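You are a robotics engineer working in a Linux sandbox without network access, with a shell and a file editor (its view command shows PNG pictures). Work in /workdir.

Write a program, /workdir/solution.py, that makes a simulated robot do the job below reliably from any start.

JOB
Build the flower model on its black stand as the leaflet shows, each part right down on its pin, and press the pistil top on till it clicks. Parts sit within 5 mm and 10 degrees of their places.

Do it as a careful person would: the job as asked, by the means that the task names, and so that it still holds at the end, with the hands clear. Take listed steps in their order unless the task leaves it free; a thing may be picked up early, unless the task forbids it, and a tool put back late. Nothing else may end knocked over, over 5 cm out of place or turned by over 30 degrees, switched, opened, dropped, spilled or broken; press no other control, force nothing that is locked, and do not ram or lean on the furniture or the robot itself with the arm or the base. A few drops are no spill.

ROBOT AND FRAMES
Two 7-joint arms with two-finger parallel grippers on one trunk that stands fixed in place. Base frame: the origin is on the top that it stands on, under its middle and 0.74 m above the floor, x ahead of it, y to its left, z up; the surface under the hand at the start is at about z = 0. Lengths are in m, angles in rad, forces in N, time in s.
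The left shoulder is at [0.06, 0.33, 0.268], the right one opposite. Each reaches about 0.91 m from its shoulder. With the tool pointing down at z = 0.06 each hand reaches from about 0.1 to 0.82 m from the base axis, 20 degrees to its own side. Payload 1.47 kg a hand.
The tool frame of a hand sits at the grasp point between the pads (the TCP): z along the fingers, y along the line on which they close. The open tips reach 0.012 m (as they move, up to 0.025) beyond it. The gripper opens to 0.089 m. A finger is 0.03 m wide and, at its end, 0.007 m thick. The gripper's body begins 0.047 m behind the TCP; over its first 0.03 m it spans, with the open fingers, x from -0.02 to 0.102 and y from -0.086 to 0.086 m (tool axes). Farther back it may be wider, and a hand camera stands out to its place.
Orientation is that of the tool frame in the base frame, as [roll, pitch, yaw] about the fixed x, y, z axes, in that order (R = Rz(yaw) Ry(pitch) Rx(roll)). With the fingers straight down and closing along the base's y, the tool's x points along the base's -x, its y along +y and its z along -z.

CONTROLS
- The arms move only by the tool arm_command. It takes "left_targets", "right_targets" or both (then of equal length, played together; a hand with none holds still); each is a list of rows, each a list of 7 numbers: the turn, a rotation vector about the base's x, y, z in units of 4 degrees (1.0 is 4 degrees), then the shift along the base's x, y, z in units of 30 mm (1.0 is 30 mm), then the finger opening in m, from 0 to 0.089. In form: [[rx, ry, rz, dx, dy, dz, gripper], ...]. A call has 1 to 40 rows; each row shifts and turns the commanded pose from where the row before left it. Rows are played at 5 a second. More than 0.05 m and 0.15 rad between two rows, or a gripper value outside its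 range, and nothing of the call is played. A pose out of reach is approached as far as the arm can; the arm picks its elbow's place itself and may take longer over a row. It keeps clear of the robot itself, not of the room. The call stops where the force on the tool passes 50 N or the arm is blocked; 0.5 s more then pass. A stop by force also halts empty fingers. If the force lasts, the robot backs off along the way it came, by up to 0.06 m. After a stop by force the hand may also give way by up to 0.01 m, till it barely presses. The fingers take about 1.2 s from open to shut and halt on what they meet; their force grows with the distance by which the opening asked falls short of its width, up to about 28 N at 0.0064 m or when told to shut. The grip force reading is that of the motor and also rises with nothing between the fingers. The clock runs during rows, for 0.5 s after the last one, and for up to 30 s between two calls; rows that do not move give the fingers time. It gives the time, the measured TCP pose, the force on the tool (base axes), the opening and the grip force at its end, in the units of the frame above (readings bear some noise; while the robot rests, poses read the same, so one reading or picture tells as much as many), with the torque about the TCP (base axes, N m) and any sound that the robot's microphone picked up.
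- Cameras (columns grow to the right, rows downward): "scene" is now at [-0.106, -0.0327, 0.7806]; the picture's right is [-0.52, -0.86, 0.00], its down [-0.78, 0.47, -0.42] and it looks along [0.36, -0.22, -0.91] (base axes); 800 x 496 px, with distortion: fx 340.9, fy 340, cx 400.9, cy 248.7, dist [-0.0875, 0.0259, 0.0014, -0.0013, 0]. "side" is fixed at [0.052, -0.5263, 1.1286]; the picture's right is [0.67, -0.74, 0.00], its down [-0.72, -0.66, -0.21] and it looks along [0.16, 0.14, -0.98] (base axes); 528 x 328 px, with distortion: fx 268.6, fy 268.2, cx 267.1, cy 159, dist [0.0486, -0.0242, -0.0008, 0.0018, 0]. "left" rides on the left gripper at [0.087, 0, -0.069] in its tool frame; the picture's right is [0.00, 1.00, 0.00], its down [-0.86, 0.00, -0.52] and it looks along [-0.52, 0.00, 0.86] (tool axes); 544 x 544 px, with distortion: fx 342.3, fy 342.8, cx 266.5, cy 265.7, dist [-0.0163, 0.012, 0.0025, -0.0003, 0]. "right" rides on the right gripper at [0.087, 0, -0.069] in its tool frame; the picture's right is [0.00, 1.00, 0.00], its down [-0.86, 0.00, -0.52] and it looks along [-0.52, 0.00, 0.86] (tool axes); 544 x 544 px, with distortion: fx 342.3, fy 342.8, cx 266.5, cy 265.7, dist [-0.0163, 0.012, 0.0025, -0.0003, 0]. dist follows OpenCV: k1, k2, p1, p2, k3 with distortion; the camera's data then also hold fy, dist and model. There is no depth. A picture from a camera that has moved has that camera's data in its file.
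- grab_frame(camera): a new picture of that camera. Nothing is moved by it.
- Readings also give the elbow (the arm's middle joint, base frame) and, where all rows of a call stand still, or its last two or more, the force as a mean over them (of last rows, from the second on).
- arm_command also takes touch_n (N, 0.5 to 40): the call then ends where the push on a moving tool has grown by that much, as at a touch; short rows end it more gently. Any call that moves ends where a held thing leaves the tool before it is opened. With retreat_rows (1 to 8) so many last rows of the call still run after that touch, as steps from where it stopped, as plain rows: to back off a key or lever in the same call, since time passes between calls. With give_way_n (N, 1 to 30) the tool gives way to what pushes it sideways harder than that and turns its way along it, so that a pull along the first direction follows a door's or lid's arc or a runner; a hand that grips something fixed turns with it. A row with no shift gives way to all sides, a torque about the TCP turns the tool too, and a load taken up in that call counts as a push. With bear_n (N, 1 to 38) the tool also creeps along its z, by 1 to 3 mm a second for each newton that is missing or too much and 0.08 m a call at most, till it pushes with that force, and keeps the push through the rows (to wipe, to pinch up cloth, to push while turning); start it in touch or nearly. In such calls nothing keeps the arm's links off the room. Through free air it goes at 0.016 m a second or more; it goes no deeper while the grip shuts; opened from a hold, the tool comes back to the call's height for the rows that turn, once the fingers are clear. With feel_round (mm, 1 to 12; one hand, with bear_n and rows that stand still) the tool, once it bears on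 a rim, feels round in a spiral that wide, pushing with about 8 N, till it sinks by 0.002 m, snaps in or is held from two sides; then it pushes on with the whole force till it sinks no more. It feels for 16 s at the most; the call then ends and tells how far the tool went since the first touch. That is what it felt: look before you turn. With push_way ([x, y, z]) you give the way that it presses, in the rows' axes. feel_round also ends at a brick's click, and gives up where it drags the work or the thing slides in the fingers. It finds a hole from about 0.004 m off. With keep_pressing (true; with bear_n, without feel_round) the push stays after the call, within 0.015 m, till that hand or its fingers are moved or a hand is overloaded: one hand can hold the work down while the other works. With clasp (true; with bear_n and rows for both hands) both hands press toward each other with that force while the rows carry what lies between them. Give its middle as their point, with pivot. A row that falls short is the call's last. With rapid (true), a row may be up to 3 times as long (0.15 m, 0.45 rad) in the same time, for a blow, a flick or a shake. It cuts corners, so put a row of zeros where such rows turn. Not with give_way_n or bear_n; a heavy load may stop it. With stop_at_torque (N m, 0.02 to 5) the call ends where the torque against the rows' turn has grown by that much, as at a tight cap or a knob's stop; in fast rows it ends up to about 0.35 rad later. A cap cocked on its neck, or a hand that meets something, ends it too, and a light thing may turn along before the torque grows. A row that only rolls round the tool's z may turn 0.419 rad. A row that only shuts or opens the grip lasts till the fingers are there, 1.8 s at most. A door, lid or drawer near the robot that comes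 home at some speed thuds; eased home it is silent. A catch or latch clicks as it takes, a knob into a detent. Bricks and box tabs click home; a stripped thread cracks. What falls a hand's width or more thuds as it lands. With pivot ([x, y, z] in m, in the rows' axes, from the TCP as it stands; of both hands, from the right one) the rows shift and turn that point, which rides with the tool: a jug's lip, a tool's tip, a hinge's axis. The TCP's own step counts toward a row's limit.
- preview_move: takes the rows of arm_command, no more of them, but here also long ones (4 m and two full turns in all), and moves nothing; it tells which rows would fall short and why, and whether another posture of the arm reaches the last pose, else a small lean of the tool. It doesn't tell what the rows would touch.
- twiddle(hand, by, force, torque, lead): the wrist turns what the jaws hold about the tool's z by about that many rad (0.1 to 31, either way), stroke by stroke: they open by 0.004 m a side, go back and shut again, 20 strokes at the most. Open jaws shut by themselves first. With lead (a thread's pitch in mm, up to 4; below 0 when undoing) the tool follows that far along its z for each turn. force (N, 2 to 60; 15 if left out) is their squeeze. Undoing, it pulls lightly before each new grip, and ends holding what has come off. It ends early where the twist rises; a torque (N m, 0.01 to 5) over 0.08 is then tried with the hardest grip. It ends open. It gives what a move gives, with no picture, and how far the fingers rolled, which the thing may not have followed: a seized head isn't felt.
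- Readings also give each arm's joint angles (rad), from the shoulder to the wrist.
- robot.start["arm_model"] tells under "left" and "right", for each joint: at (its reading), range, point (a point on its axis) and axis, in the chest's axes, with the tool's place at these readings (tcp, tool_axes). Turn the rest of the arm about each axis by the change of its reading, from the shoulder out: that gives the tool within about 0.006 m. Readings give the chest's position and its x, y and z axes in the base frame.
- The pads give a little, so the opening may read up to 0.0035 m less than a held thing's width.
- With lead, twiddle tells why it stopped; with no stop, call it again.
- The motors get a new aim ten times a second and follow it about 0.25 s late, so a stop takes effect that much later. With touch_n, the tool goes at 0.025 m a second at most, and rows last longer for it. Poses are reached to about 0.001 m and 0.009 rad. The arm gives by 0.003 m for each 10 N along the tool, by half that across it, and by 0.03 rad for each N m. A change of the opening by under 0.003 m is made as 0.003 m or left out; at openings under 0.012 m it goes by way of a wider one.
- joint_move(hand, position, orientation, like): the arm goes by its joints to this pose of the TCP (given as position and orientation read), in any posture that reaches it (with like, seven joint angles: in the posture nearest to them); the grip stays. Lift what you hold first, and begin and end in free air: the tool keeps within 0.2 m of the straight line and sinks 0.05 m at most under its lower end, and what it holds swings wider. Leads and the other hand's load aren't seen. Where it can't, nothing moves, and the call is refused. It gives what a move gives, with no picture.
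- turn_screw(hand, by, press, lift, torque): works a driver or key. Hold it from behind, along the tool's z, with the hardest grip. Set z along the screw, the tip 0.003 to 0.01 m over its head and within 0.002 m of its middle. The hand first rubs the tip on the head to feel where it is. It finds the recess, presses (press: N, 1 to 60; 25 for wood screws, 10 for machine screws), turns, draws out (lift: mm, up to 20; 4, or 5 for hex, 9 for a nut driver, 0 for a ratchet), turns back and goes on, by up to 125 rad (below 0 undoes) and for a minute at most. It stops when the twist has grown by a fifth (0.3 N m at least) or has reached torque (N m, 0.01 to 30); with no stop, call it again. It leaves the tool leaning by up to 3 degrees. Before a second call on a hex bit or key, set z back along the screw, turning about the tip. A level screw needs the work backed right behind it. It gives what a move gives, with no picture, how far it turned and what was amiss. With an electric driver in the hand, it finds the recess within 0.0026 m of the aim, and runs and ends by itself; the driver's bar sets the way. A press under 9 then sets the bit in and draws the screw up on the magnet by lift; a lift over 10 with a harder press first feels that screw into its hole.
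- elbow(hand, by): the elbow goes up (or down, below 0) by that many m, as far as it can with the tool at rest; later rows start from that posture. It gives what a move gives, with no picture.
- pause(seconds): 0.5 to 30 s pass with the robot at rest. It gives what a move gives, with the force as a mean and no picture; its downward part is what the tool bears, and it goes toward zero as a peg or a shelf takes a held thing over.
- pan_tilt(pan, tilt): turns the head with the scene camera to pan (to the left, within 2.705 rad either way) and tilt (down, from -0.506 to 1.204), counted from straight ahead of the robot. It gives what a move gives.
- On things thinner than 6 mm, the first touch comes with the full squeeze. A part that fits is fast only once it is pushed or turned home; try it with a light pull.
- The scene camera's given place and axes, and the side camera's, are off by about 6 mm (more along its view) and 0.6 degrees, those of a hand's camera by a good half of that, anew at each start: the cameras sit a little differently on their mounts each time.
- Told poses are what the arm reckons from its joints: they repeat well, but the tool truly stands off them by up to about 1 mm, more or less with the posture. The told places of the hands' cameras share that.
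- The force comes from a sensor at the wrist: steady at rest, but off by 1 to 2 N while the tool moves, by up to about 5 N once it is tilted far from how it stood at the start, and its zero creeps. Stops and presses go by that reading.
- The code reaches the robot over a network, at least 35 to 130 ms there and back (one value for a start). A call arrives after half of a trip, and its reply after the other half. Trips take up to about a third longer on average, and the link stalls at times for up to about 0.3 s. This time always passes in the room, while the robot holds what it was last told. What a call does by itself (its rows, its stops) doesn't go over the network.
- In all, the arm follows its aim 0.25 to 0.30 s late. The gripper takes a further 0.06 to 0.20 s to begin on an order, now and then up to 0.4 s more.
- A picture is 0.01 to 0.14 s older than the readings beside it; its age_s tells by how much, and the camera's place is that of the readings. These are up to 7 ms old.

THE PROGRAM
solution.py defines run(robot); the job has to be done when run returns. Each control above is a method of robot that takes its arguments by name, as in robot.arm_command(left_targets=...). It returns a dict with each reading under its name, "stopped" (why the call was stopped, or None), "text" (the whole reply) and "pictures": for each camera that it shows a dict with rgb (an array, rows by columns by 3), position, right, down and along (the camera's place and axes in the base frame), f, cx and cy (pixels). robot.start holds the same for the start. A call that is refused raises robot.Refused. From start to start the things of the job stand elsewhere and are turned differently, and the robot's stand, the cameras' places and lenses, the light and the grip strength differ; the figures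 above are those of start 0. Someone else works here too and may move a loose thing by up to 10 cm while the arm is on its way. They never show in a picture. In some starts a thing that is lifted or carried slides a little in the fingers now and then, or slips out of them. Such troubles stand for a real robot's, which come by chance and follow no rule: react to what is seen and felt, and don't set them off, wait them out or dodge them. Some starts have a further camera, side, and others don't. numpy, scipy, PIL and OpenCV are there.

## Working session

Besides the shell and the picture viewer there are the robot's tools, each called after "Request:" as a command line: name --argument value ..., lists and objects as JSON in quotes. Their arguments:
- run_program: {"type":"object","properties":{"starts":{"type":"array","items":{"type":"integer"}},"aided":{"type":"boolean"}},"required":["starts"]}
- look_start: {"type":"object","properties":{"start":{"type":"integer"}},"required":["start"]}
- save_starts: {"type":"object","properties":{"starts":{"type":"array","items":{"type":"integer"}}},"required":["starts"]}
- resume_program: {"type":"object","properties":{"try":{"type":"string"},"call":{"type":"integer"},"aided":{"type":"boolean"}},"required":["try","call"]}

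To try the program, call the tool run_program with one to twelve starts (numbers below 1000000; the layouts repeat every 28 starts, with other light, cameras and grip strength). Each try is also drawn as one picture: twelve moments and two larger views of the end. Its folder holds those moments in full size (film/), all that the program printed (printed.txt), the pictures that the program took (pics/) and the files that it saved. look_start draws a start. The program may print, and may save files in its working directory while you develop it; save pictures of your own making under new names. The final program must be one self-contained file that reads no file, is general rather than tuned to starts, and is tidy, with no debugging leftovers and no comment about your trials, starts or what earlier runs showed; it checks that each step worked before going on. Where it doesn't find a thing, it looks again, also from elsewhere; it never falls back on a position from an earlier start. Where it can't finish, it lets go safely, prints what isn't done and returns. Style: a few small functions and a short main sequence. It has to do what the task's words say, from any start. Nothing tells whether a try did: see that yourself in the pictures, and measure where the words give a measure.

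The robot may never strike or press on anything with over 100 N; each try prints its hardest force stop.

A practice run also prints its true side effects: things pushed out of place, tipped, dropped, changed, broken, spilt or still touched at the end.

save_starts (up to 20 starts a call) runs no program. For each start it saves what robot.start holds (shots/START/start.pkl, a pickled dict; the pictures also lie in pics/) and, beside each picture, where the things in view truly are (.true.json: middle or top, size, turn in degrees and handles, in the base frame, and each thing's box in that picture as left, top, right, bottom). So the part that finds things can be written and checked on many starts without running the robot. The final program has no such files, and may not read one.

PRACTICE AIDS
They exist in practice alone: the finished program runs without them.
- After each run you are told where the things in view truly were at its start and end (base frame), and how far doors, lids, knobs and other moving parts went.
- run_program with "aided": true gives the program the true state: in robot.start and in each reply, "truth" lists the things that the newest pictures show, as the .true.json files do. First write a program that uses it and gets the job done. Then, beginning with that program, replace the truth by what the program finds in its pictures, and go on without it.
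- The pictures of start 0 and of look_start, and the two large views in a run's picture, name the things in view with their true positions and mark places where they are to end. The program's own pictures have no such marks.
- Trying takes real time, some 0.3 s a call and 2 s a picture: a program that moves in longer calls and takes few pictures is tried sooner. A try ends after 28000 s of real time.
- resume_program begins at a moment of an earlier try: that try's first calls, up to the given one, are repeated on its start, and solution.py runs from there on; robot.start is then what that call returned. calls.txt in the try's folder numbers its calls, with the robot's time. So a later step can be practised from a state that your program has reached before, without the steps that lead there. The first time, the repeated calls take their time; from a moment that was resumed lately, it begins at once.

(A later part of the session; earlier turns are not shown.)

```bash
cd /workdir && cat src/g_hands.py
```

```text
# ---------------------------------------------------------------- handling

PIN_HEIGHTS = {"leaf": 0.017, "sepal": 0.017, "cup": 0.037, "core": 0.034, "pistil": 0.020, "stamen": 0.013, "petal": 0.017}
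SLIDE = np.array([0.004, 0.001, 0.004, 0.06, 0.2, 0.12])
ON_PIN = (0.0005, 0.0005, 0.005, 0.05, 0.05, 0.05)
TOUCH = 6


def pinched(view, shape, T):
    """Tells whether a shape at T fills the gap between the pads."""
    x, y, z = apply(inv(view.tool @ shift(z=tip_reach(view.opening))) @ T, shape.points).T
    y = y[(np.abs(x) < 0.016) & (z < 0.001) & (z > -0.038)]
    return len(y) > 0 and max(abs(y.max() - view.opening / 2), abs(y.min() + view.opening / 2)) < 0.0035


def look_at_hand(cell, arm):
    """Notes from a picture how the held part sits in the fingers. Gives the picture, and whether it has slid."""
    view, part, shape = arm.picture(), arm.part, arm.part.shape
    if view.opening < 0.001:
        arm.part = None
        raise Lost(f"a {part.kind} has slipped out")
    part.T = T = view.tool @ inv(arm.grasp.T)
    sight, pads = Sight([view], cell.around(part, 0.05)), view.tool @ shift(z=tip_reach(view.opening) - 0.006)

    def slide(T1):
        return norm(untwist(inv(pads) @ T1 @ inv(T) @ pads) / SLIDE[[0, 0, 0, 4, 4, 4]])

    x, _, z = (inv(pads) @ view.T)[:3, 3]
    firm = (0.002, 0.001, 0.002 if part.kind in BLADED else 0.00002, 0.03, 0.03 if shape.radius < 0.025 else 0.1, 0.03)
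    part.T = sight.fit(shape, T, (6, 4, 2, 1.5), firm, pads @ turn("y", np.arctan2(x, z)))
    support = sight.support(shape, part.T)
    log("  held", round(support, 2), fmt(inv(T) @ part.T), "open", round(view.opening / MM, 1), view.name)  #D
    if support < 0.45 or slide(part.T) > 0.6:
        fits = [sight.fit(shape, pads @ twist(step) @ inv(pads) @ T, (14, 9, 6, 4, 2, 1.5), (0.004,) * 3 + (0.12, 0.2, 0.12), pads)
                for step in np.random.default_rng(0).normal(0, SLIDE, (150, 6))]
        rated = [(sight.support(shape, fit), fit) for fit in fits if pinched(view, shape, fit)]
        if rated: log("  SLID?", round(max(r[0] for r in rated), 2), fmt(inv(T) @ max(rated, key=lambda r: r[0])[1]), len(rated))  #D
        _, part.T = max([(max(0.4, support + 0.08), part.T)] + rated, key=lambda each: each[0])
    arm.grasp = Grasp(inv(part.T) @ view.tool, view.opening + 0.0007)
    return view, slide(part.T) > 0.8


def stand_in(cell, view, part):
    """Where one close picture has the stand, or None if it shows that the stand isn't there."""
    sight, shape = Sight([view], {part, *cell.seated()}), cell.stand.shape
    T = sight.fit(shape, cell.stand.T, (6, 4, 2, 1.5), (0.005, 0.005, 0.002, 0.003, 0.003, 0.05))
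    log("  stand", round(sight.support(shape, T), 2), len(sight.rows(shape, T, 2)), fmt(inv(cell.stand.T) @ T))  #D
    if sight.support(shape, T) > 0.22:
        return T
    return cell.stand.T if len(sight.rows(shape, T, 2)) < 80 else None


def seat_in(cell, view, part, seat):
    """Where one close picture has a place on the stand. What is known of the stand is brought up to date."""
    T = stand_in(cell, view, part)
    if T is None:
        raise Lost("the stand is no longer where it was")
    cell.place_stand(shift(*T[:2, 3]) @ turn("z", np.arctan2(T[1, 0], T[0, 0])))
    return T @ seat


def height_on_pin(cell, view, part, seat):
    """How far above its seat a picture shows a part; infinite if it isn't on its pin."""
    place = seat_in(cell, view, part, seat)
    sight = Sight([view], {cell.stand, *cell.seated()} - {part})
    fits = [sight.fit(part.shape, shift(z=z) @ place, (4, 2, 1.5), ON_PIN, shift(z=z) @ place) for z in np.arange(5) * 0.004]
    T = max(fits, key=lambda T: sight.support(part.shape, T))
    off = untwist(inv(place) @ T)
    log("  on pin", round(sight.support(part.shape, T), 2), fmt(inv(place) @ T), view.name)  #D
    return off[2] if sight.support(part.shape, T) > 0.25 and norm(off[:2]) < 0.003 and norm(off[3:]) < 9 * DEG else np.inf


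def reach_for(cell, part, plan, views):
    """Brings the open fingers from free air around a part, their way corrected by a last picture."""
    arm = plan.arm
    if not arm.move(plan.source @ plan.grasp.T @ shift(z=-BACK), touch_n=TOUCH):
        raise Trouble(f"something is in the way to a {part.kind}")
    view, near = arm.picture(), cell.around(part, 0.06)
    part.T = Sight(views + [view], near).fit(part.shape, plan.source, (3, 2, 1.5), NEARLY)
    sight = Sight([view], near)
    log("  before", round(sight.support(part.shape, sight.fit(part.shape, part.T, (3, 2), NEARLY)), 2), round(colour_share(part, sight), 2), fmt(inv(plan.source) @ part.T), view.name)  #D
    if sight.support(part.shape, sight.fit(part.shape, part.T, (3, 2), NEARLY)) < 0.25 and colour_share(part, sight) < 0.5:
        raise Trouble(f"a {part.kind} has been moved")
    tool = part.T @ plan.grasp.T
    if not (arm.move(tool @ shift(z=-0.6 * BACK), touch_n=TOUCH) and arm.move(tool, stride=0.003, touch_n=TOUCH)):
        raise Trouble(f"the fingers met something at a {part.kind}")


def take(cell, part, plan, views):
    """Picks a part up and lifts it into free air."""
    arm, grasp, opening = plan.arm, plan.grasp, min(plan.grasp.width + plan.play, WIDE)
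    _, posture, out = Planner(cell, part).access(arm, plan.source, grasp, False)
    cell.park(arm.other)
    arm.travel(posture, cell.room())
    arm.grip(opening)
    gate = arm.aim
    try:
        reach_for(cell, part, plan, views)
        arm.grip(0)
        log("  grip", round(grasp.width / MM, 1), state(arm))  #D
        if not max(grasp.width - 0.005, 0.001) < arm.opening < grasp.width + 0.003:
            raise Trouble(f"the fingers missed a {part.kind}")
        if not arm.move(shift(z=LIFT) @ arm.aim, stride=0.004, touch_n=2 * TOUCH):
            if arm.holds():
                arm.move(part.T @ grasp.T, touch_n=TOUCH)
            raise Trouble(f"a {part.kind} didn't come along")
    except Trouble:
        cell.mishaps.append((arm, plan.source @ grasp.T))
        arm.grip(opening)
        arm.move(inv(out) @ gate, touch_n=2 * TOUCH)
        arm.move(gate)
        raise
    cell.things.remove(part)
    arm.part, arm.grasp = part, grasp
    arm.move(out @ arm.aim)
    look_at_hand(cell, arm)


def carry(cell, arm, targets):
    """Brings the held part over the best of a planner's `targets`. Gives that target and the step back out."""
    for _ in range(5):
        planner = Planner(cell, arm.part)
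        found = planner.ending(arm, targets(planner))
        if found is None:
            break
        end, posture, out = found
        arm.travel(posture, planner.room)
        view, slid = look_at_hand(cell, arm)
        if stand_in(cell, view, arm.part) is None:
            cell.follow_stand(arm)
        elif not slid:
            return end, out
    raise Trouble(f"the {arm.part.kind} can't get there as it is held")


def let_go(cell, arm):
    """Opens the fingers a little and draws them back."""
    cell.things.append(arm.part)
    arm.part = None
    arm.grip(min(arm.grasp.width + SNUG, WIDE))
    arm.move(arm.aim @ shift(z=-BACK), stride=0.004, touch_n=2 * TOUCH)


def set_down(cell, arm, wished=()):
    """Lays the held part on a free spot of the table."""
    part = arm.part
    roll, pitch, _ = Rotation.from_matrix(part.T[:3, :3]).as_euler("xyz", degrees=True)
    rests = RESTS[part.kind] + [(roll, pitch, 6)]
    end, out = carry(cell, arm, lambda planner: [(T, -9) for T in wished] + planner.on_table(rests))
    if arm.move(shift(z=0.008) @ end @ arm.grasp.T, touch_n=TOUCH):
        arm.move(shift(z=-0.001) @ end @ arm.grasp.T, stride=0.0007, touch_n=3)
    part.T = arm.tool @ inv(arm.grasp.T)
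    log("  down", fmt(inv(end) @ part.T), state(arm))  #D
    let_go(cell, arm)
    arm.move(out @ arm.aim)


def lower(arm, tool, pin):
    """Lowers a held part onto a pin of some height till it meets something. Gives how far short of `tool` it ends."""
    if (arm.move(shift(z=pin + 0.003) @ tool, stride=0.003, touch_n=TOUCH)
            and arm.move(shift(z=pin - 0.006) @ tool, stride=0.0007, touch_n=3.5)):
        arm.move(shift(z=0.003) @ tool, stride=0.0015, touch_n=8)
        arm.move(shift(z=-0.002) @ tool, stride=0.0007, touch_n=5)
    log("  slid", round((arm.tool - tool)[2, 3] / MM, 1), "off", (arm.tool - tool)[:2, 3] / MM, state(arm))  #D
    return (arm.tool - tool)[2, 3]


def slide_on(cell, arm, end):
    """Slides the held part down its pin to `end` on the stand. If it catches, tries around where it went deepest."""
    part, pin, planner = arm.part, PIN_HEIGHTS[arm.part.kind], Planner(cell, arm.part)
    offsets, best = [(0, 0), *product(np.arange(-3, 4) * 0.002, np.arange(-2, 3) * 0.0018)], (np.inf, (0, 0))
    for _ in range(12):
        if not arm.move(shift(z=pin + 0.009) @ cell.stand.T @ end @ arm.grasp.T, touch_n=2 * TOUCH) and arm.holds():
            raise Trouble(f"something is in the way of the {part.kind}")
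        view, slid = look_at_hand(cell, arm)
        place = seat_in(cell, view, part, end)
        if slid and np.isinf(planner.hand_cost(place, arm.grasp, SNUG, 8)):
            break
        if not slid:
            offset = offsets.pop(norm(np.subtract(offsets, best[1]) * (0.6, 1)).argmin())
            way = unit((place - view.T)[:3, 3] * (1, 1, 0))
            log("  try", np.array(offset) / MM)  #D
            short = lower(arm, pose(p=offset @ np.array([way, np.cross((0, 0, 1), way)])) @ place @ arm.grasp.T, pin)
            best, part.T = min(best, (max(short, pin - 0.006) + norm(offset), offset)), arm.tool @ inv(arm.grasp.T)
            if short < 0.005 and height_on_pin(cell, arm.picture(), part, end) < 0.007:
                return
    raise Trouble(f"the {part.kind} doesn't go onto its pin")


def press(cell, part, forces):
    """Presses a part down its pin with shut fingers, harder and harder till it clicks. Tells whether it did."""
    way = Planner(cell, part).pressing()
    if way is None:
        log("  no way to press")  #D
        return False
    arm, posture, out, tool = way
    cell.park(arm.other)
    arm.travel(posture, cell.room())
    arm.grip(0)
    tool, clicked = seat_in(cell, arm.picture(), part, inv(cell.stand.T) @ tool), False
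    arm.move(tool @ shift(z=-BACK), touch_n=TOUCH)
    for force in forces:
        if not clicked and arm.move(shift(z=0.009) @ tool, touch_n=TOUCH):
            arm.move(shift(z=-0.005 - 0.0004 * force) @ tool, stride=0.0006, touch_n=force)
            clicked = any(sound in arm.readings["text"] for sound in ("snap", "click"))
    height = (arm.tool - tool)[2, 3]
    log("  press", arm.hand, round(height / MM, 1), state(arm), "lean", round(180 - tiltof(tool)))  #D
    arm.move(tool @ shift(z=-BACK))
    arm.move(out @ arm.aim)
    if abs(height) > 0.004:
        part.seat = None
        raise Trouble(f"the {part.kind} isn't down on its pin")
    return clicked


def insert(cell, arm):
    """Sets the held part on a free pin and sees that it is right down. If it doesn't go on, it is still held."""
    part = arm.part
    end, out = carry(cell, arm, Planner.on_seats)
    gate, end = arm.aim, inv(cell.stand.T) @ end
    log("  to", part.kind, (end[:2, 3] / MM).round(), "lean", round(180 - tiltof(gate)))  #D
    try:
        slide_on(cell, arm, end)
    except Trouble:
        cell.mishaps.append((arm, cell.stand.T @ end @ arm.grasp.T))
        arm.move(shift(z=max(0, gate[2, 3] - out[2, 3] - arm.aim[2, 3])) @ arm.aim, touch_n=2 * TOUCH)
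        arm.move(gate)
        raise
    part.T, part.seat = cell.stand.T @ end, min(cell.free_seats(part.kind), key=lambda seat: norm((seat - end)[:3, 3]))
    let_go(cell, arm)
    views = chain([arm.picture()], islice(cell.looks(arm, part), 3))
    arm.move(out @ arm.aim)
    height = next(filter(np.isfinite, (height_on_pin(cell, view, part, end) for view in views)), None)
    if height is None:
        part.seat = None
        raise Trouble(f"the {part.kind} hasn't stayed on its pin")
    if height > 0.002 and part.kind != "pistil":
        press(cell, part, [TOUCH])


# ---------------------------------------------------------------- the job

def relocate(cell, part, how):
    """Takes a part where `how`, one of the planner's methods, leads it. Tells whether there was a way."""
    plan = how(Planner(cell, part))
    if plan is None:
        return False
    log(part.kind, how.__name__, part.centre.round(2).tolist(), describe(plan))  #D
    part.tries += 1
    views = cell.inspect(plan.arm, part)
    plan = how(Planner(cell, part))
    if plan is None:
        return False
    log("  plan", describe(plan))  #D
    take(cell, part, plan, views)
    if how in (Planner.direct, Planner.sideways):
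        insert(cell, plan.arm)
    else:
        set_down(cell, plan.arm, [plan.end])
    return True


def make_room(cell, kind):
    """Moves aside the loose parts that the next parts on the stand would cover or shut in."""
    ghosts = cell.flower([kind])
    outline = cKDTree(np.vstack([ghost.points[:, :2] for ghost in ghosts]))
    for part in cell.loose():
        gap = outline.query(part.points[:, :2])[0].min()
        if part.tries < 3 and (gap < 0.005 or gap < 0.07 and not Planner(cell, part, ghosts).aside()):
            relocate(cell, part, Planner.aside)


def advance(cell, kind):
    """Makes one move toward seating a part of a kind."""
    parts = sorted(cell.loose([kind]), key=lambda part: (part.tries // 2, norm(part.centre - cell.stand.centre)))
    if not parts:
        raise Lost(f"a {kind} is missing")
    neighbours = [other for part in parts + cell.flower([kind]) for other in cell.around(part, 0.07) if other in cell.loose()]
    moves = [(part, how) for how in (Planner.direct, Planner.detour, Planner.sideways) for part in parts if part.tries < 9]
    moves += [(part, Planner.aside) for part in parts + neighbours if part.tries < 4]
    if not any(relocate(cell, part, how) for part, how in moves):
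        raise Lost(f"no way to take a {kind}")


def build(cell):
    """Does the leaflet's steps in their order, as far as they are still to be done."""
    for kind in SEATS:
        if cell.free_seats(kind):
            make_room(cell, kind)
        while cell.free_seats(kind):
            advance(cell, kind)
        if kind == "pistil" and not cell.clicked:
            cell.clicked = press(cell, next(part for part in cell.seated() if part.kind == kind), [20, 34])
            if not cell.clicked:
                raise Trouble("the pistil top doesn't click")


def recover(cell, lost):
    """Empties the hands and, if things are not where they were, looks for them anew."""
    for arm in cell.arms:
        if arm.part:
            arm.holds()
            look_at_hand(cell, arm)
            if lost:
                cell.follow_stand(arm)
            set_down(cell, arm)
    if lost:
        cell.survey()


def finish(cell):
    """Takes the hands out of the way and tells what isn't done."""
    for arm in cell.arms:
        if arm.part:
            arm.move(shift(z=-0.4) @ arm.aim, stride=0.005, touch_n=3)
            let_go(cell, arm)
            arm.move(shift(z=0.1) @ arm.aim)
        with suppress(Trouble):
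            cell.park(arm)
    for kind in SEATS:
        if cell.free_seats(kind):
            print(f"Not done: {len(cell.free_seats(kind))} of the {kind} parts.")
    if not cell.clicked:
        print("Not done: the pistil top hasn't clicked.")


def run(robot):
    cell, lost = Cell(robot), True
    for _ in range(16):
        try:
            recover(cell, lost)
            lost = False
            build(cell)
            final_looks(cell)  #D
            break
        except Trouble as trouble:
            log("TROUBLE", trouble)  #D
            lost = lost or isinstance(trouble, Lost)
    finish(cell)
```

```bash
cd /workdir && cat dev/xlog.py dev/fake.py dev/lib.py dev/ed.py dev/build.sh dev/t13.py dev/v.py; ls runs runs/021_start2; cp -r src my/src_ctx9
```

```text
import pickle, time, traceback
np.set_printoptions(suppress=True, precision=1, linewidth=200)
STATE = {'calls': 0, 'cell': None}
def log(*a):
    c = STATE['cell']; t = c.arms[0].readings.get('clock', 0) if c else 0
    with open('log.txt', 'a') as f: print(f"{STATE['calls']} {t:.0f}", *a, file=f)
def fmt(T): e = untwist(T); return f'{e[:3] / MM}{e[3:] / DEG}'.replace('  ', ' ').replace('[ ', '[')
def tiltof(T): return np.degrees(np.arccos(np.clip(T[2, 2], -1, 1)))
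def state(arm): return f"open {arm.opening / MM:.1f} F{arm.read('ft_force')} {'stop' if arm.readings.get('stopped') else ''}"
def describe(plan):
    g = plan.grasp; tip = g.T @ shift(z=tip_reach(g.width))
    return f"{plan.arm.hand[0]} w{g.width/MM:.0f}+{plan.play/MM:.0f} tip{np.round(tip[:3,3]/MM).astype(int).tolist()} lean {180-tiltof(plan.source@g.T):.0f}/{180-tiltof(plan.end@g.T):.0f} to {plan.end[:2,3].round(2).tolist()}"
_call, _picture, _init, _run = Arm.call, Arm.picture, Cell.__init__, run
def snapshot(c):
    return dict(things=[(t.kind, t.T.copy(), None if t.seat is None else next(i for i, s in enumerate(SEATS[t.kind]) if s is t.seat)) for t in c.things],
                arms={a.hand: (a.camera.mount, a.camera.wood, a.rest, a.bulk, a.wall) for a in c.arms}, surveys=c.surveys,
                held={a.hand: (a.part.kind, a.part.T, a.grasp.T, a.grasp.width) for a in c.arms if a.part})
def restore(c, d):
    c.things = [Thing(k, T) for k, T, _ in d['things']]; c.stand = c.things[0] if c.things else None; c.surveys = d['surveys']
    for t, (k, _, i) in zip(c.things, d['things']): t.seat = None if i is None else SEATS[k][i]
    for a in c.arms:
        a.camera.mount, a.camera.wood, a.rest, a.bulk, a.wall = d['arms'][a.hand]
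        if a.hand in d.get('held', {}): k, T, G, w = d['held'][a.hand]; a.part, a.grasp = Thing(k, T), Grasp(G, w)
def call(self, control, **k):
    STATE['calls'] += 1
    try: r = _call(self, control, **k)
    except self.robot.Refused: log('  REFUSED', control, round(np.abs(self.posture - k.get('like', 0)).max(), 2)); raise
    heard = [l for l in r['text'].split('\n') if any(w in l.lower() for w in ('sound', 'microphone', 'click', 'thud', 'heard'))]
    if heard: log('  SOUND', r.get('heard'))
    if r.get('stopped') and 'as was asked' not in str(r['stopped']): log('  STOP', control, r['stopped'])
    return r
def picture(self):
    v = _picture(self); v.name = f"v{STATE['calls']}"
    pic = dict(dist=v.dist, f=v.focal[0], fy=v.focal[1], cx=v.middle[0], cy=v.middle[1])
    pic.update(zip(('right', 'down', 'along'), (v.tool @ MOUNT)[:3, :3].T))
    d = {k: x for k, x in self.readings.items() if k not in ('pictures', 'arm_model', 'text')}
    d.update(pic=pic, hand=self.hand, call=STATE['calls'], **snapshot(STATE['cell']))
    with open('views.pkl', 'ab') as f: pickle.dump(d, f)
    return v
def init(self, robot):
    _init(self, robot); STATE['cell'] = self
    pickle.dump({k: v for k, v in robot.start.items() if k != 'pictures'}, open('start.pkl', 'wb'))
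def final_looks(cell):
    for view in islice(cell.looks(cell.arms[1], cell.stand, 0.27), 4):
        stand_in(cell, view, cell.seated()[0])
    log('COMPLETE')
def run(robot):
    t = time.time()
    try: _run(robot)
    except Exception: log(traceback.format_exc()); raise
    log('END real', round(time.time() - t), 'cpu', round(time.process_time()))
Arm.call, Arm.picture, Cell.__init__ = call, picture, init
from lib import *
class Fake:
    class Refused(Exception): pass
    def __init__(s,n): s.start=pickle.load(open(f'/workdir/shots/{n}/start.pkl','rb'))
def cell(s,parts=True):
    c=Cell(Fake(s))
    for h,(m,w) in pickle.load(open(f'/workdir/my/cal{s}.pkl','rb')).items():
        a=c.arms[h=='right']; a.camera.mount,a.camera.wood=m,w
    c.things=[Thing(*x) for f in ('furn','parts')[:1+parts] for x in pickle.load(open(f'/workdir/my/{f}{s}.pkl','rb'))]
    c.stand=c.things[0]
    room=c.room()
    for a in c.arms: a.wall=c.things[3].points[:,0].max()+0.055
    for arm in c.arms[::-1]+c.arms:
        place=np.array([0.12,0.7*np.sign(arm.chain.shoulder[1]),0.38])
        q,_=min((arm.postures([pose(p=place)@pointing_down(h)],room) for h in np.arange(8)*np.pi/4),key=lambda f:f[1])
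        if q is not None: arm.readings[arm.hand+'_joint angles']=q; arm.bulk=arm.balls()
    return c
exec(open('/workdir/dev/xlog.py').read().split("_call, _picture")[0]); exec("def snapshot"+open('/workdir/dev/xlog.py').read().split("def snapshot")[1].split("def call(")[0])
def log(*a): print(*a)
class Run:
    """a logged try: r=Run('015_start4'); r.view(111); r.cell(111)"""
    def __init__(s,name):
        s.dir=f'/workdir/runs/{name}'; s.n=int(name.split('start')[1]); s.recs={}
        with open(s.dir+'/views.pkl','rb') as f:
            while True:
                try: d=pickle.load(f); s.recs[d['call']]=d
                except EOFError: break
        s.files=dict(zip(sorted(s.recs),[f for f in sorted(glob.glob(s.dir+'/pics/*.png'),key=lambda f:int(os.path.basename(f).split('_')[0])) if not os.path.basename(f).startswith('000')]))
    def view(s,k):
        d=s.recs[k]; cam=Camera(); h=d['hand']; cam.mount,cam.wood=s.recs[max(s.recs)]['arms'][h][:2]
        v=View(cam,dict(d['pic'],rgb=cv2.imread(s.files[k])[:,:,::-1].copy()),d[h+'_position'],d[h+'_opening']); v.name=f'v{k}'; v.d=d; v.side=h; return v
    def cell(s,k):
        k=min(j for j in s.recs if j>=k); d=s.recs[k]
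        f=Fake.__new__(Fake); f.start=pickle.load(open(s.dir+'/start.pkl','rb')) if os.path.exists(s.dir+'/start.pkl') else Fake(s.n).start
        c=Cell(f); restore(c,d); c.arms[0].readings.update({a:b for a,b in d.items() if a.startswith(('left','right'))})
        for a in c.arms: a.aim=a.tool
        return c
    def draw(s,k,kinds=None,things=None):
        v=s.view(k); c=s.cell(k); im=v.rgb[:,:,::-1].copy()
        for t in things or [t for t in c.things+[a.part for a in c.arms if a.part] if kinds is None or t.kind in kinds]:
            for a in v.outline(t.shape,t.T,v.hand)[1][::2]: cv2.circle(im,tuple((a*16).round().astype(int)),10,(255,255,0),-1,cv2.LINE_AA,4)
        im=im[::-1,::-1].copy(); cv2.putText(im,v.name,(3,14),0,0.5,(255,0,0),1); return im
import lib
lib.log,lib.fmt,lib.tiltof,lib.describe,lib.state=log,fmt,tiltof,describe,state
"""loads src/*.py into this module + helpers for offline work"""
import glob,pickle,json,time,sys,os
for _f in sorted(glob.glob('/workdir/src/[a-z]_*.py')): exec(compile(open(_f).read(),_f,'exec'))
np.set_printoptions(suppress=True,precision=2,linewidth=160)
def loadview(f,cams,hand=None):
    d=pickle.load(open(f,'rb')); h=hand or d.get('hand','right')
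    v=View(cams[h],d['pic'],d[h+'_position'],d[h+'_opening']); v.name=f.split('/')[-1][:-4]; v.side=h; v.d=d; return v
def survey(s):
    d=glob.glob(f'/workdir/runs/01[01]_start{s}')[0]; cams={'left':Camera(),'right':Camera()}
    c=f'/workdir/my/cal{s}.pkl'
    if os.path.exists(c):
        for h,(m,w) in pickle.load(open(c,'rb')).items(): cams[h].mount,cams[h].wood=m,w
    views=[loadview(f,cams) for f in sorted(glob.glob(d+'/survey_*.pkl'))]
    if not os.path.exists(c):
        for h in cams: cams[h].calibrate([v for v in views if v.side==h])
        pickle.dump({h:(k.mount,k.wood) for h,k in cams.items()},open(c,'wb'))
    return views,cams
def mosaic(views,z=0.01,res=0.001,xr=(-0.05,0.68),yr=(-1.0,0.7),nearest=False):
    xs=np.arange(xr[1],xr[0],-res); ys=np.arange(yr[1],yr[0],-res); P=grid(xs,ys,[z]); st=[];ds=[]
    for v in views:
        uv=v.project(P); ok=sample(v.free,uv)>0
        c=sample(v.rgb,uv).astype(np.float32); c[~ok]=np.nan; st.append(c.astype(np.float16)); ds.append(np.where(ok,norm(P[:,:2]-v.T[:2,3]),9))
    if nearest: m=np.array(st)[np.argmin(ds,0),np.arange(len(P))]
    else:
        import warnings; warnings.simplefilter('ignore'); m=np.nanmean(np.array(st,np.float32),0)
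    return np.nan_to_num(m).reshape(len(xs),len(ys),3).astype(np.uint8)[...,::-1].copy()
def sheet(ims,cols,out):
    H=max(i.shape[0] for i in ims);W=max(i.shape[1] for i in ims); rows=(len(ims)+cols-1)//cols
    m=np.zeros((rows*H,cols*W,3),np.uint8)
    for k,i in enumerate(ims): m[k//cols*H:k//cols*H+i.shape[0],k%cols*W:k%cols*W+i.shape[1]]=i
    cv2.imwrite(out,m)
def crop(v,p,r,size=240,pts=(),label=None):
    X=apply(inv(v.T),[p]); uv=v.pixels(X)[0]; R=r/X[0,2]*342
    M=np.array([[-2*R/size,0,uv[0]+R],[0,-2*R/size,uv[1]+R]])
    im=cv2.warpAffine(v.rgb[:,:,::-1].copy(),M,(size,size),flags=cv2.INTER_CUBIC|cv2.WARP_INVERSE_MAP).copy()
    for k,q in enumerate(pts):
        for a in (uv+R-q)*size/(2*R): cv2.circle(im,tuple((a*16).round().astype(int)),12,[(255,255,0),(255,0,255),(0,0,255)][k%3],-1,cv2.LINE_AA,4)
    cv2.putText(im,label or getattr(v,'name',''),(3,12),0,0.42,(255,0,0),1); return im
def truth(s):
    return json.load(open(f'/workdir/shots/{s}/pics/000_scene.true.json'))
def show(thing,views,others=(),n=3,size=200,label=None,r=None):
    s=Sight(best_views(views,thing.centre,n),others)
    return [crop(v,thing.centre,r or thing.shape.radius*1.15+0.005,size,[v.outline(thing.shape,thing.T,c)[1]],label) for v,c in zip(s.views,s.covers)]
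def tilt(T): return np.degrees(np.arccos(np.clip(T[2,2],-1,1)))
def yaw(T): return np.degrees(np.arctan2(T[1,0]-T[0,1],T[0,0]+T[1,1]))
VERBOSE=0
def sub(p,a,b,n=1):
    p='/workdir/'+p; s=open(p).read(); assert a in s,(p,a); open(p,'w').write(s.replace(a,b) if n==0 else s.replace(a,b,n))
def between(p,a,b,new):
    p='/workdir/'+p; s=open(p).read(); i=s.index(a); j=s.index(b,i) if b else len(s); open(p,'w').write(s[:i]+new+s[j:])
#!/bin/bash
# build.sh          -> final solution (debug lines stripped);  build.sh dev/xlog.py [more] -> with logging
cd /workdir
if [ $# -eq 0 ]; then cat src/[a-z]_*.py | grep -v '#D$' > solution.py; else cat src/[a-z]_*.py "$@" > solution.py; fi
python -m py_compile solution.py
"""offline planning of the whole job with the real job logic"""
from fake import *
def relocate(c,part,how):
    t=time.time(); plan=how(Planner(c,part))
    if plan is None: return False
    direct=how in (Planner.direct,Planner.sideways)
    if how is not Planner.direct or time.time()-t>6 or len(sys.argv)==2 or part.kind=='pistil': print(' ',how.__name__,part.kind,c.things.index(part),round(tilt(part.T)),describe(plan),f'{time.time()-t:.0f}s',flush=True)
    arm=plan.arm; P=Planner(c,part)
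    try:
        t=time.time()
        q=P.access(arm,plan.source,plan.grasp,False)[1]; arm.route(q,c.room()); arm.readings[arm.hand+'_joint angles']=q
        arm.part,arm.grasp=part,plan.grasp
        q=P.access(arm,plan.end,plan.grasp,True)[1]; arm.route(q,P.room); arm.readings[arm.hand+'_joint angles']=q
        if time.time()-t>3: print('   slow route',round(time.time()-t))
    except Trouble as e: print('  ',e)
    arm.part=None; part.T=plan.end; part.tries+=1
    if direct: part.seat=min(c.free_seats(part.kind),key=lambda seat:norm((c.stand.T@seat-plan.end)[:3,3]))
    if direct and part.kind not in ('cup','core') and Planner(c,part).pressing() is None: print('   no press for',part.kind)
    return True
def press(*a): return True
lib.relocate,lib.press=relocate,press
for s in map(int,sys.argv[1:]):
    c=cell(s); print('layout',s,flush=True); t0=time.time()
    try: build(c)
    except Trouble as e: print('  FAIL',e,[c.things.index(p) for p in c.loose()])
    print('  time',round(time.time()-t0))
"""v.py run k k k [kinds=..] -> my/v.png"""
from fake import *
r=Run(sys.argv[1]); ks=[int(a) for a in sys.argv[2:] if a.isdigit()]
kinds=next((a[6:].split(',') for a in sys.argv if a.startswith('kinds=')),[])
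ims=[cv2.resize(r.draw(min(j for j in r.recs if j>=k),kinds or ['none']),(400,400),interpolation=cv2.INTER_AREA) for k in ks]
sheet(ims,min(4,len(ims)),'/workdir/my/v.png')
runs:
002_start1
003_start1
004_start12
005_start12
006_start7
007_start12
008_start12
009_start2
010_start0
010_start1
010_start2
010_start3
010_start4
010_start5
010_start6
011_start10
011_start11
011_start12
011_start13
011_start7
011_start8
011_start9
012_start12
013_start11
013_start12
014_start3
014_start5
015_start11
015_start12
015_start4
016_start12
017_start1
017_start11
017_start12
017_start3
017_start4
017_start9
018_start11
018_start3
019_start11
019_start3
020_start10
020_start11
020_start7
021_start0
021_start1
021_start11
021_start12
021_start13
021_start2
021_start3
021_start4
021_start5
021_start6
021_start8
021_start9
022_start0
023_start0
024_start0
024_start1
024_start2
024_start3

runs/021_start2:
calls.txt
film
film.png
log.txt
pics
printed.txt
solution.py
start.pkl
views.pkl
```

```bash
cd /workdir && cat dev/pins.py; python dev/pins.py 021 cup; python dev/pins.py 021 core;  python dev/pins.py 021 pistil; grep -h -A12 "to cup" runs/021_start{0,1,3}/log.txt | cut -c1-150 | head -70
```

```text
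"""pins.py 021 kind: per insertion: seat, tries, on-pin fit, press"""
import sys,glob,re
for d in sorted(glob.glob(f'/workdir/runs/{sys.argv[1]}_start*'),key=lambda d:int(d.split('start')[1])):
    try: L=open(d+'/log.txt').read().split('\n')
    except FileNotFoundError: continue
    rows=[];cur=None;plan=''
    for l in L:
        w=l.split()
        if len(w)<3: continue
        if w[2]=='plan': plan=' '.join(w[3:]).split(' to ')[0]
        if w[2]=='to':
            cur=dict(kind=w[3],call=w[0],seat=''.join(w[4:-2]),plan=plan,slid=[],pin='',press='',st=''); rows.append(cur)
        elif cur is None: continue
        elif w[2]=='slid': cur['slid'].append(w[3])
        elif w[2]=='stand': st=re.findall(r'-?\d+\.?\d*',l.split('[')[1])[2]
        elif w[2]=='on': cur['pin']=' '.join(w[4:-1]); cur['st']=st
        elif w[2]=='press': cur['press']+=f' press {w[4]} (stand {st})'
    for r in rows:
        if r['kind'] in sys.argv[2:]: print(d.split('start')[1],r['call'],r['seat'],r['plan'].replace(' ',''),','.join(r['slid']),'|',r['pin'],'st',r['st'],r['press'])
0 385 [0.0.] lw33+11tip[-14,0,13]lean24/24 1.7 | 0.73 [0.2 -0.1 1.5][-0.1 0.2 -0.2] st -0.1 
1 448 [-0.0.] rw33+11tip[-11,0,12]lean24/24 35.1,35.2,35.2,33.9,34.9,34.5,35.1,34.6,34.8,35.0,34.8,-1.2 | 0.66 [-0.5 -0. 0.6][-0.5 -0.8 -0.2] st 0.9 
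3 388 [0.-0.] rw33+11tip[-2,0,10]lean24/24 0.8 | 0.76 [-0.1 -0.3 1.2][0.4 0.2 0.6] st 0.6 
4 356 [0.-0.] rw33+11tip[-11,0,12]lean24/24 1.0 | 0.39 [-0.1 -0.1 0.3][-0.7 0.3 0.1] st -0.2 
6 342 [-0.0.] rw33+11tip[-11,0,12]lean24/24 33.7,32.3,32.6,37.5,34.7,36.3,36.5,36.1,37.3,37.3,37.5,37.3 |  st  
6 433 [0.0.] rw33+11tip[-11,0,12]lean24/24 3.2 | 0.83 [-0.3 0.1 2.1][0.5 1.6 0.8] st 0.3 
11 311 [-0.0.] rw33+11tip[-11,0,12]lean24/24 0.9 | 0.64 [-0.2 -0. 0.7][0. 0.4 -0.2] st 0.8 
12 305 [0.0.] rw33+11tip[-11,0,12]lean24/24 2.5 | 0.86 [-0.6 -0.3 3.2][-0.4 1.5 -0.2] st -0.7 
13 309 [-0.0.] rw33+11tip[-11,0,12]lean24/24 34.1,1.4 | 0.74 [0.2 -0.2 1.4][0.1 -0.1 -0.2] st 0.6 
0 538 [0.0.] rw19+11tip[-12,0,25]lean36/36 2.1 | 0.42 [0. -0.4 1.4][-0.8 1.2 0.3] st 0.8 
1 523 [-0.0.] rw19+11tip[0,0,14]lean0/0 1.8 | 0.38 [-0. -0.1 2.6][-0.8 -1. -0.2] st 0.8 
3 417 [0.-0.] rw19+11tip[0,0,14]lean0/0 1.7 | 0.51 [0.1 0. 2.2][0.7 -1.2 -0.1] st 0.6 
4 576 [0.0.] lw19+11tip[13,0,26]lean48/48 33.2,31.7,2.7 | 0.41 [-0.4 -0.2 8.6][1.1 -2.1 0.2] st 0.6 
6 486 [-0.-0.] rw19+11tip[0,0,14]lean0/0 1.9 | 0.39 [0.1 -0.2 3.4][-1.5 -3.6 0.3] st 0.5 
11 348 [0.0.] rw19+11tip[0,0,14]lean0/0 1.8 | 0.47 [0. 0.2 3.4][0.4 -1.6 -0.1] st -0.3 
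12 335 [0.0.] rw19+11tip[0,0,14]lean0/0 1.4 | 0.52 [-0. 0. 2.3][0.7 -1.2 -0.2] st -0.1 
13 401 [0.0.] rw19+11tip[0,0,14]lean0/0 1.4 | 0.4 [-0.1 -0. 3. ][0.3 -2.6 0.4] st 0.4 
0 569 [0.0.] rw8+11tip[3,0,29]lean49/48 1.0 | 0.52 [0.2 0.2 -1.3][-0.2 0.8 0.2] st 0.7  press -0.9 (stand 0.)
1 578 [0.0.] rw19+11tip[0,0,52]lean37/60 -1.1 | 0.32 [0. 0.4 -1. ][0.5 1.8 0.1] st 0.9  press -0.4 (stand -0.6)
3 485 [0.-0.] rw8+11tip[-1,0,32]lean37/60 0.3 | 0.51 [0.7 0.2 6. ][-0.1 -3.9 0.1] st 0.6  press -0.8 (stand -0.3)
4 616 [0.0.] rw8+11tip[3,0,30]lean36/60 2.2 | 0.57 [-0. -0.4 -0.2][0. -0.6 0.2] st 0.1  press -2.1 (stand 0.2)
6 586 [0.-0.] rw19+11tip[-1,0,56]lean38/60 4.9,10.5,10.9,11.1,10.8,10.9,11.1,11.3,11.0,10.8,10.6,10.4 | 0.24 [0.2 -0.3 -2.2][-0.8 0.7 -0.6] st 0.5 
6 701 [0.0.] rw19+11tip[0,0,54]lean0/0 -0.6 | 0.53 [-0.5 0.2 -0.1][-0.3 0.4 0.1] st 0.2  press -0.7 (stand -0.2)
11 377 [0.0.] rw19+11tip[0,0,54]lean0/0 0.2 | 0.56 [-0.5 -0.3 0.3][-0.3 0.3 -0.1] st -0.4  press -1.0 (stand 0.2)
12 400 [0.-0.] rw19+11tip[3,0,54]lean37/60 0.1 | 0.54 [0. 0.1 0.1][0.1 -0.5 -0. ] st -0.7  press 0.9 (stand -2.1)
13 474 [0.0.] rw19+11tip[5,0,54]lean57/48 -0.4 | 0.54 [0.4 -0.1 -0.3][0.1 1.7 -0.4] st 0.7  press 0.2 (stand -0.7)
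385 857   to cup [0. 0.] lean 24
387 861   held 0.67 [0.1 0. -0. ][-0. -0.3 -0. ] open 31.9 v387
387 861   stand 0.54 304 [-1.8 0.5 0.4][0.1 -0.  0.2]
387 861   try [0. 0.]
391 873   slid 1.7 off [-0.7 -0.5] open 31.9 F[-1.4  0.4  1.6] stop
392 873   stand 0.48 285 [-0.2 -0.2 0.2][-0. 0. 0.]
392 873   on pin 0.52 [0. -0.2 0.4][-0.5 -3.1 -0.3] v392
396 880   stand 0.52 327 [0.1 -0. -0.1][0. -0.1 -0.1]
396 880   on pin 0.73 [0.2 -0.1 1.5][-0.1 0.2 -0.2] v395
396 880 core direct [0.13, -0.41, 0.01] r w19+11 tip[-4, 0, 18] lean 12/12 to [0.37, -0.26]
406 919   inspect core 2 0.46 moved [-1.3  0.7 -1.8] tilt 0
406 919   plan r w19+11 tip[-9, 0, 14] lean 0/0 to [0.37, -0.26]
408 944   DEVIATION [-0.37, 0.51, -0.09, -0.49, -2.86, -2.16, 2.9] [-0.87, -1.08, -0.08, 2.23, 0.91, 0.88, -1.97]
--
448 974   to cup [-0.  0.] lean 24
450 978   held 0.48 [0.  0.1 -0. ][0.3 -0.1 -0.1] open 32.4 v450
450 978   stand 0.46 328 [1.6 -0.6 0.8][-0.1 -0.1 0.2]
450 978   try [0. 0.]
452 982   slid 35.1 off [0.1 0.4] open 32.4 F[ 1.   0.  -1.1] stop
454 983   held 0.49 [-0.  0.1 -0. ][-0.1 0.1 -0. ] open 32.4 v454
454 983   stand 0.46 333 [0.2 -0.1 0.7][-0.1 -0.2 0. ]
454 983   try [0. 0.]
456 986   slid 35.2 off [0.2 0.6] open 32.4 F[ 0.8  0.3 -1.2] stop
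458 987   held 0.46 [-0.1 -0.2 -0. ][-0.2 0.4 0.1] open 32.4 v458
458 987   stand 0.44 339 [-0.4 0.4 0.4][-0.1 -0.1 0.1]
458 987   try [-2.  0.]
460 991   slid 35.2 off [0.7 0.2] open 32.4 F[ 1.1 -0.1 -1.4] stop
--
388 727   to cup [ 0. -0.] lean 24
390 731   held 0.73 [0. -0. -0.][-0. -0.1 0. ] open 32.3 v390
390 731   stand 0.52 328 [0.5 0.4 0.9][0.1 0. 0. ]
390 731   try [0. 0.]
394 742   slid 0.8 off [ 0.3 -0.2] open 32.3 F[ 0.3 -0.1  0.2] stop
395 742   stand 0.5 268 [0.1 0.1 0.6][0.1 0.1 -0. ]
395 742   on pin 0.59 [0.4 0.1 1.1][1.3 -1.1 0.4] v395
399 747   stand 0.52 323 [-0.2 0.2 0.6][0.2 0.1 -0. ]
399 747   on pin 0.76 [-0.1 -0.3 1.2][0.4 0.2 0.6] v398
399 747 core direct [0.1, -0.78, 0.01] r w19+11 tip[0, 0, 14] lean 0/0 to [0.33, -0.44]
405 758   inspect core 2 0.64 moved [-0.2  0.  -0.9] tilt 0
405 758   plan r w19+11 tip[0, 0, 14] lean 0/0 to [0.33, -0.44]
409 770   before 0.51 0.84 [-0.4 0.3 -0.7][-0.2 -0.4 -0.1] v409
```

```bash
cd /workdir && awk '$1>=448 && $1<=505' runs/021_start1/log.txt | grep -E "try|slid|held" | cut -c1-120; awk '$1>=342 && $1<=440' runs/021_start6/log.txt | grep -E "try|slid|TROUBLE|plan" | cut -c1-120; sed -n 451,453p runs/021_start1/calls.txt | cut -c1-400
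```

```text
448 974   held 0.49 [0.1 -0.  0.5][-0.4 -0.7 -0.1] open 32.4 v448
450 978   held 0.48 [0.  0.1 -0. ][0.3 -0.1 -0.1] open 32.4 v450
450 978   try [0. 0.]
452 982   slid 35.1 off [0.1 0.4] open 32.4 F[ 1.   0.  -1.1] stop
454 983   held 0.49 [-0.  0.1 -0. ][-0.1 0.1 -0. ] open 32.4 v454
454 983   try [0. 0.]
456 986   slid 35.2 off [0.2 0.6] open 32.4 F[ 0.8  0.3 -1.2] stop
458 987   held 0.46 [-0.1 -0.2 -0. ][-0.2 0.4 0.1] open 32.4 v458
458 987   try [-2.  0.]
460 991   slid 35.2 off [0.7 0.2] open 32.4 F[ 1.1 -0.1 -1.4] stop
462 992   held 0.47 [0. 0. 0.][0.1 -0.2 0.2] open 32.4 v462
462 992   try [2. 0.]
464 996   slid 33.9 off [0.3 0.7] open 32.4 F[ 0.5  0.5 -1.3] stop
466 998   held 0.49 [-0.3 0.1 -0.1][0.1 0.9 -0.1] open 32.4 v466
466 998   try [ 0.  -1.8]
468 1002   slid 34.9 off [0.2 0.3] open 32.4 F[ 1.2 -0.3 -1.1] stop
470 1003   held 0.5 [0.2 0.3 0. ][0.5 -0.4 0.2] open 32.4 v470
470 1003   try [0.  1.8]
472 1007   slid 34.5 off [-0.  -0.2] open 32.4 F[ 1.2 -0.3 -1.2] stop
474 1008   held 0.47 [-0.1 -0.1 -0.1][0. 0.4 0.3] open 32.4 v474
474 1008   try [-2.  -1.8]
476 1012   slid 35.1 off [ 0.1 -0.2] open 32.4 F[ 1.1 -0.1 -1. ] stop
478 1012   held 0.5 [0.1 0.1 0.1][-0.1 -0.2 0.1] open 32.4 v478
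478 1012   try [-2.   1.8]
480 1016   slid 34.6 off [-0.2 -0.3] open 32.4 F[ 1.2 -0.2 -1.1] stop
482 1017   held 0.46 [-0.1 0.1 -0. ][0.1 0.2 0.3] open 32.4 v482
482 1017   try [ 2.  -1.8]
484 1021   slid 34.8 off [-0.2  0.2] open 32.4 F[ 1.1  0.2 -1. ] stop
486 1022   held 0.5 [0. 0. 0.][-0. -0.1 -0.2] open 32.4 v486
486 1022   try [2.  1.8]
488 1026   slid 35.0 off [0.  0.3] open 32.4 F[ 1.  -0.2 -0.8] stop
490 1027   held 0.5 [-0.1 -0.1 -0. ][-0.  0.3 -0.1] open 32.4 v490
490 1027   try [-4.  0.]
492 1031   slid 34.8 off [-0.4  0.2] open 32.4 F[ 1.2  0.2 -1.3] stop
494 1032   held 0.49 [-0.1 0.1 0. ][0.2 0.2 0.2] open 32.4 v494
494 1032   try [4. 0.]
498 1043   slid -1.2 off [0.  0.7] open 32.4 F[1.5 0.4 0.2] 
344 715   try [0. 0.]
346 720   slid 33.7 off [-0.6 -0.1] open 31.9 F[ 0.1  0.2 -0.6] stop
348 721   try [0. 0.]
350 726   slid 32.3 off [-0.8  0.1] open 31.9 F[ 0.   0.1 -0.5] stop
352 727   try [-2.  0.]
354 732   slid 32.6 off [0.7 0.1] open 31.9 F[ 1.2  0.1 -1. ] stop
356 734   try [2. 0.]
358 737   slid 37.5 off [-0.2  0.1] open 31.9 F[0.2 0.3 0.1] stop
360 738   try [ 0.  -1.8]
362 743   slid 34.7 off [-0.7  0.9] open 31.9 F[-0.3  0.7 -0.2] stop
364 744   try [0.  1.8]
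366 748   slid 36.3 off [-0.2 -0.6] open 31.9 F[-0.6 -0.6 -0.5] stop
368 749   try [-2.  -1.8]
370 753   slid 36.5 off [0.5 0.4] open 31.9 F[ 0.1  0.9 -0.4] stop
372 754   try [-2.   1.8]
374 759   slid 36.1 off [ 0.7 -0.4] open 31.9 F[ 0.7 -0.8 -0.3] stop
376 760   try [ 2.  -1.8]
378 764   slid 37.3 off [-0.2 -0. ] open 31.9 F[-0.2  0.  -0.1] stop
380 766   try [2.  1.8]
382 770   slid 37.3 off [-0.4 -0.3] open 31.9 F[ 0.1  0.1 -0.1] stop
384 771   try [-4.  0.]
386 775   slid 37.5 off [-0.1 -0.4] open 31.9 F[-0.1  0.3  0.1] stop
388 776   try [4. 0.]
390 780   slid 37.3 off [ 0.1 -0. ] open 31.9 F[ 0.2  0.3 -0.2] stop
392 782 TROUBLE the cup doesn't go onto its pin
414 829   plan r w33+11 tip[-11, 0, 12] lean 24/24 to [0.31, -0.39]
435 868   try [0. 0.]
439 880   slid 3.2 off [ 0.1 -0.2] open 32.9 F[ 0.1  0.2 -0.1] stop
451 982.8 s arm_command
452 982.8 s grab_frame
453 984.0 s arm_command
```

```bash
cd /workdir && python dev/pins.py 021 sepal petal stamen leaf | awk '{print $1,$2,$3,$4,$5}' | grep "," | awk '$5 ~ /,/' | head -50; python dev/pins.py 021 sepal petal stamen leaf | wc -l
```

```text
0 231 [-61.0.] rw12+11tip[-10,0,12]lean16/0 20.1,20.0,16.8,2.9
0 338 [-19.-58.] rw25+11tip[28,0,19]lean3/12 13.6,1.0
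0 935 [-40.29.] rw79+11tip[56,0,37]lean8/24 15.7,-0.7
1 783 [-10.-29.] rw15+11tip[0,0,45]lean0/0 11.6,11.8,11.9,12.5,13.0,13.2,13.6
1 1024 [15.47.] lw79+11tip[69,0,46]lean3/36 13.5,14.2,-0.3
3 224 [49.-36.] rw25+11tip[25,0,18]lean8/24 15.0,15.6,16.8,0.3
3 333 [-19.-58.] rw6+11tip[30,-4,28]lean1/76 16.9,14.9,0.9
3 800 [15.-47.] rw79+11tip[69,0,46]lean3/36 17.3,2.4
3 859 [-40.29.] rw79+11tip[56,0,37]lean8/24 12.1,15.0,-0.4
4 973 [-40.-29.] rw78+11tip[64,-5,30]lean2/0 15.0,1.5
4 1051 [-40.29.] rw79+11tip[46,0,36]lean20/12 13.0,16.8,-0.8
4 1100 [-40.29.] rw79+11tip[69,0,46]lean3/36 15.6,16.1,16.2,-0.6
6 160 [-54.70.] rw45+11tip[52,0,31]lean5/12 13.0,0.1
6 1383 [15.-47.] rw79+11tip[56,0,37]lean8/24 13.4,16.1,-0.1
8 172 [-54.70.] rw45+11tip[42,0,29]lean19/36 20.0,0.9
8 328 [-61.0.] rw25+11tip[28,0,19]lean3/12 14.1,0.0
8 364 [49.-36.] rw12+11tip[-10,0,12]lean7/0 12.2,0.5
11 205 [49.-36.] rw25+11tip[28,0,19]lean4/12 16.6,15.7,17.3,1.0
13 124 [-54.70.] lw45+11tip[39,0,24]lean25/0 13.2,0.7
155
```

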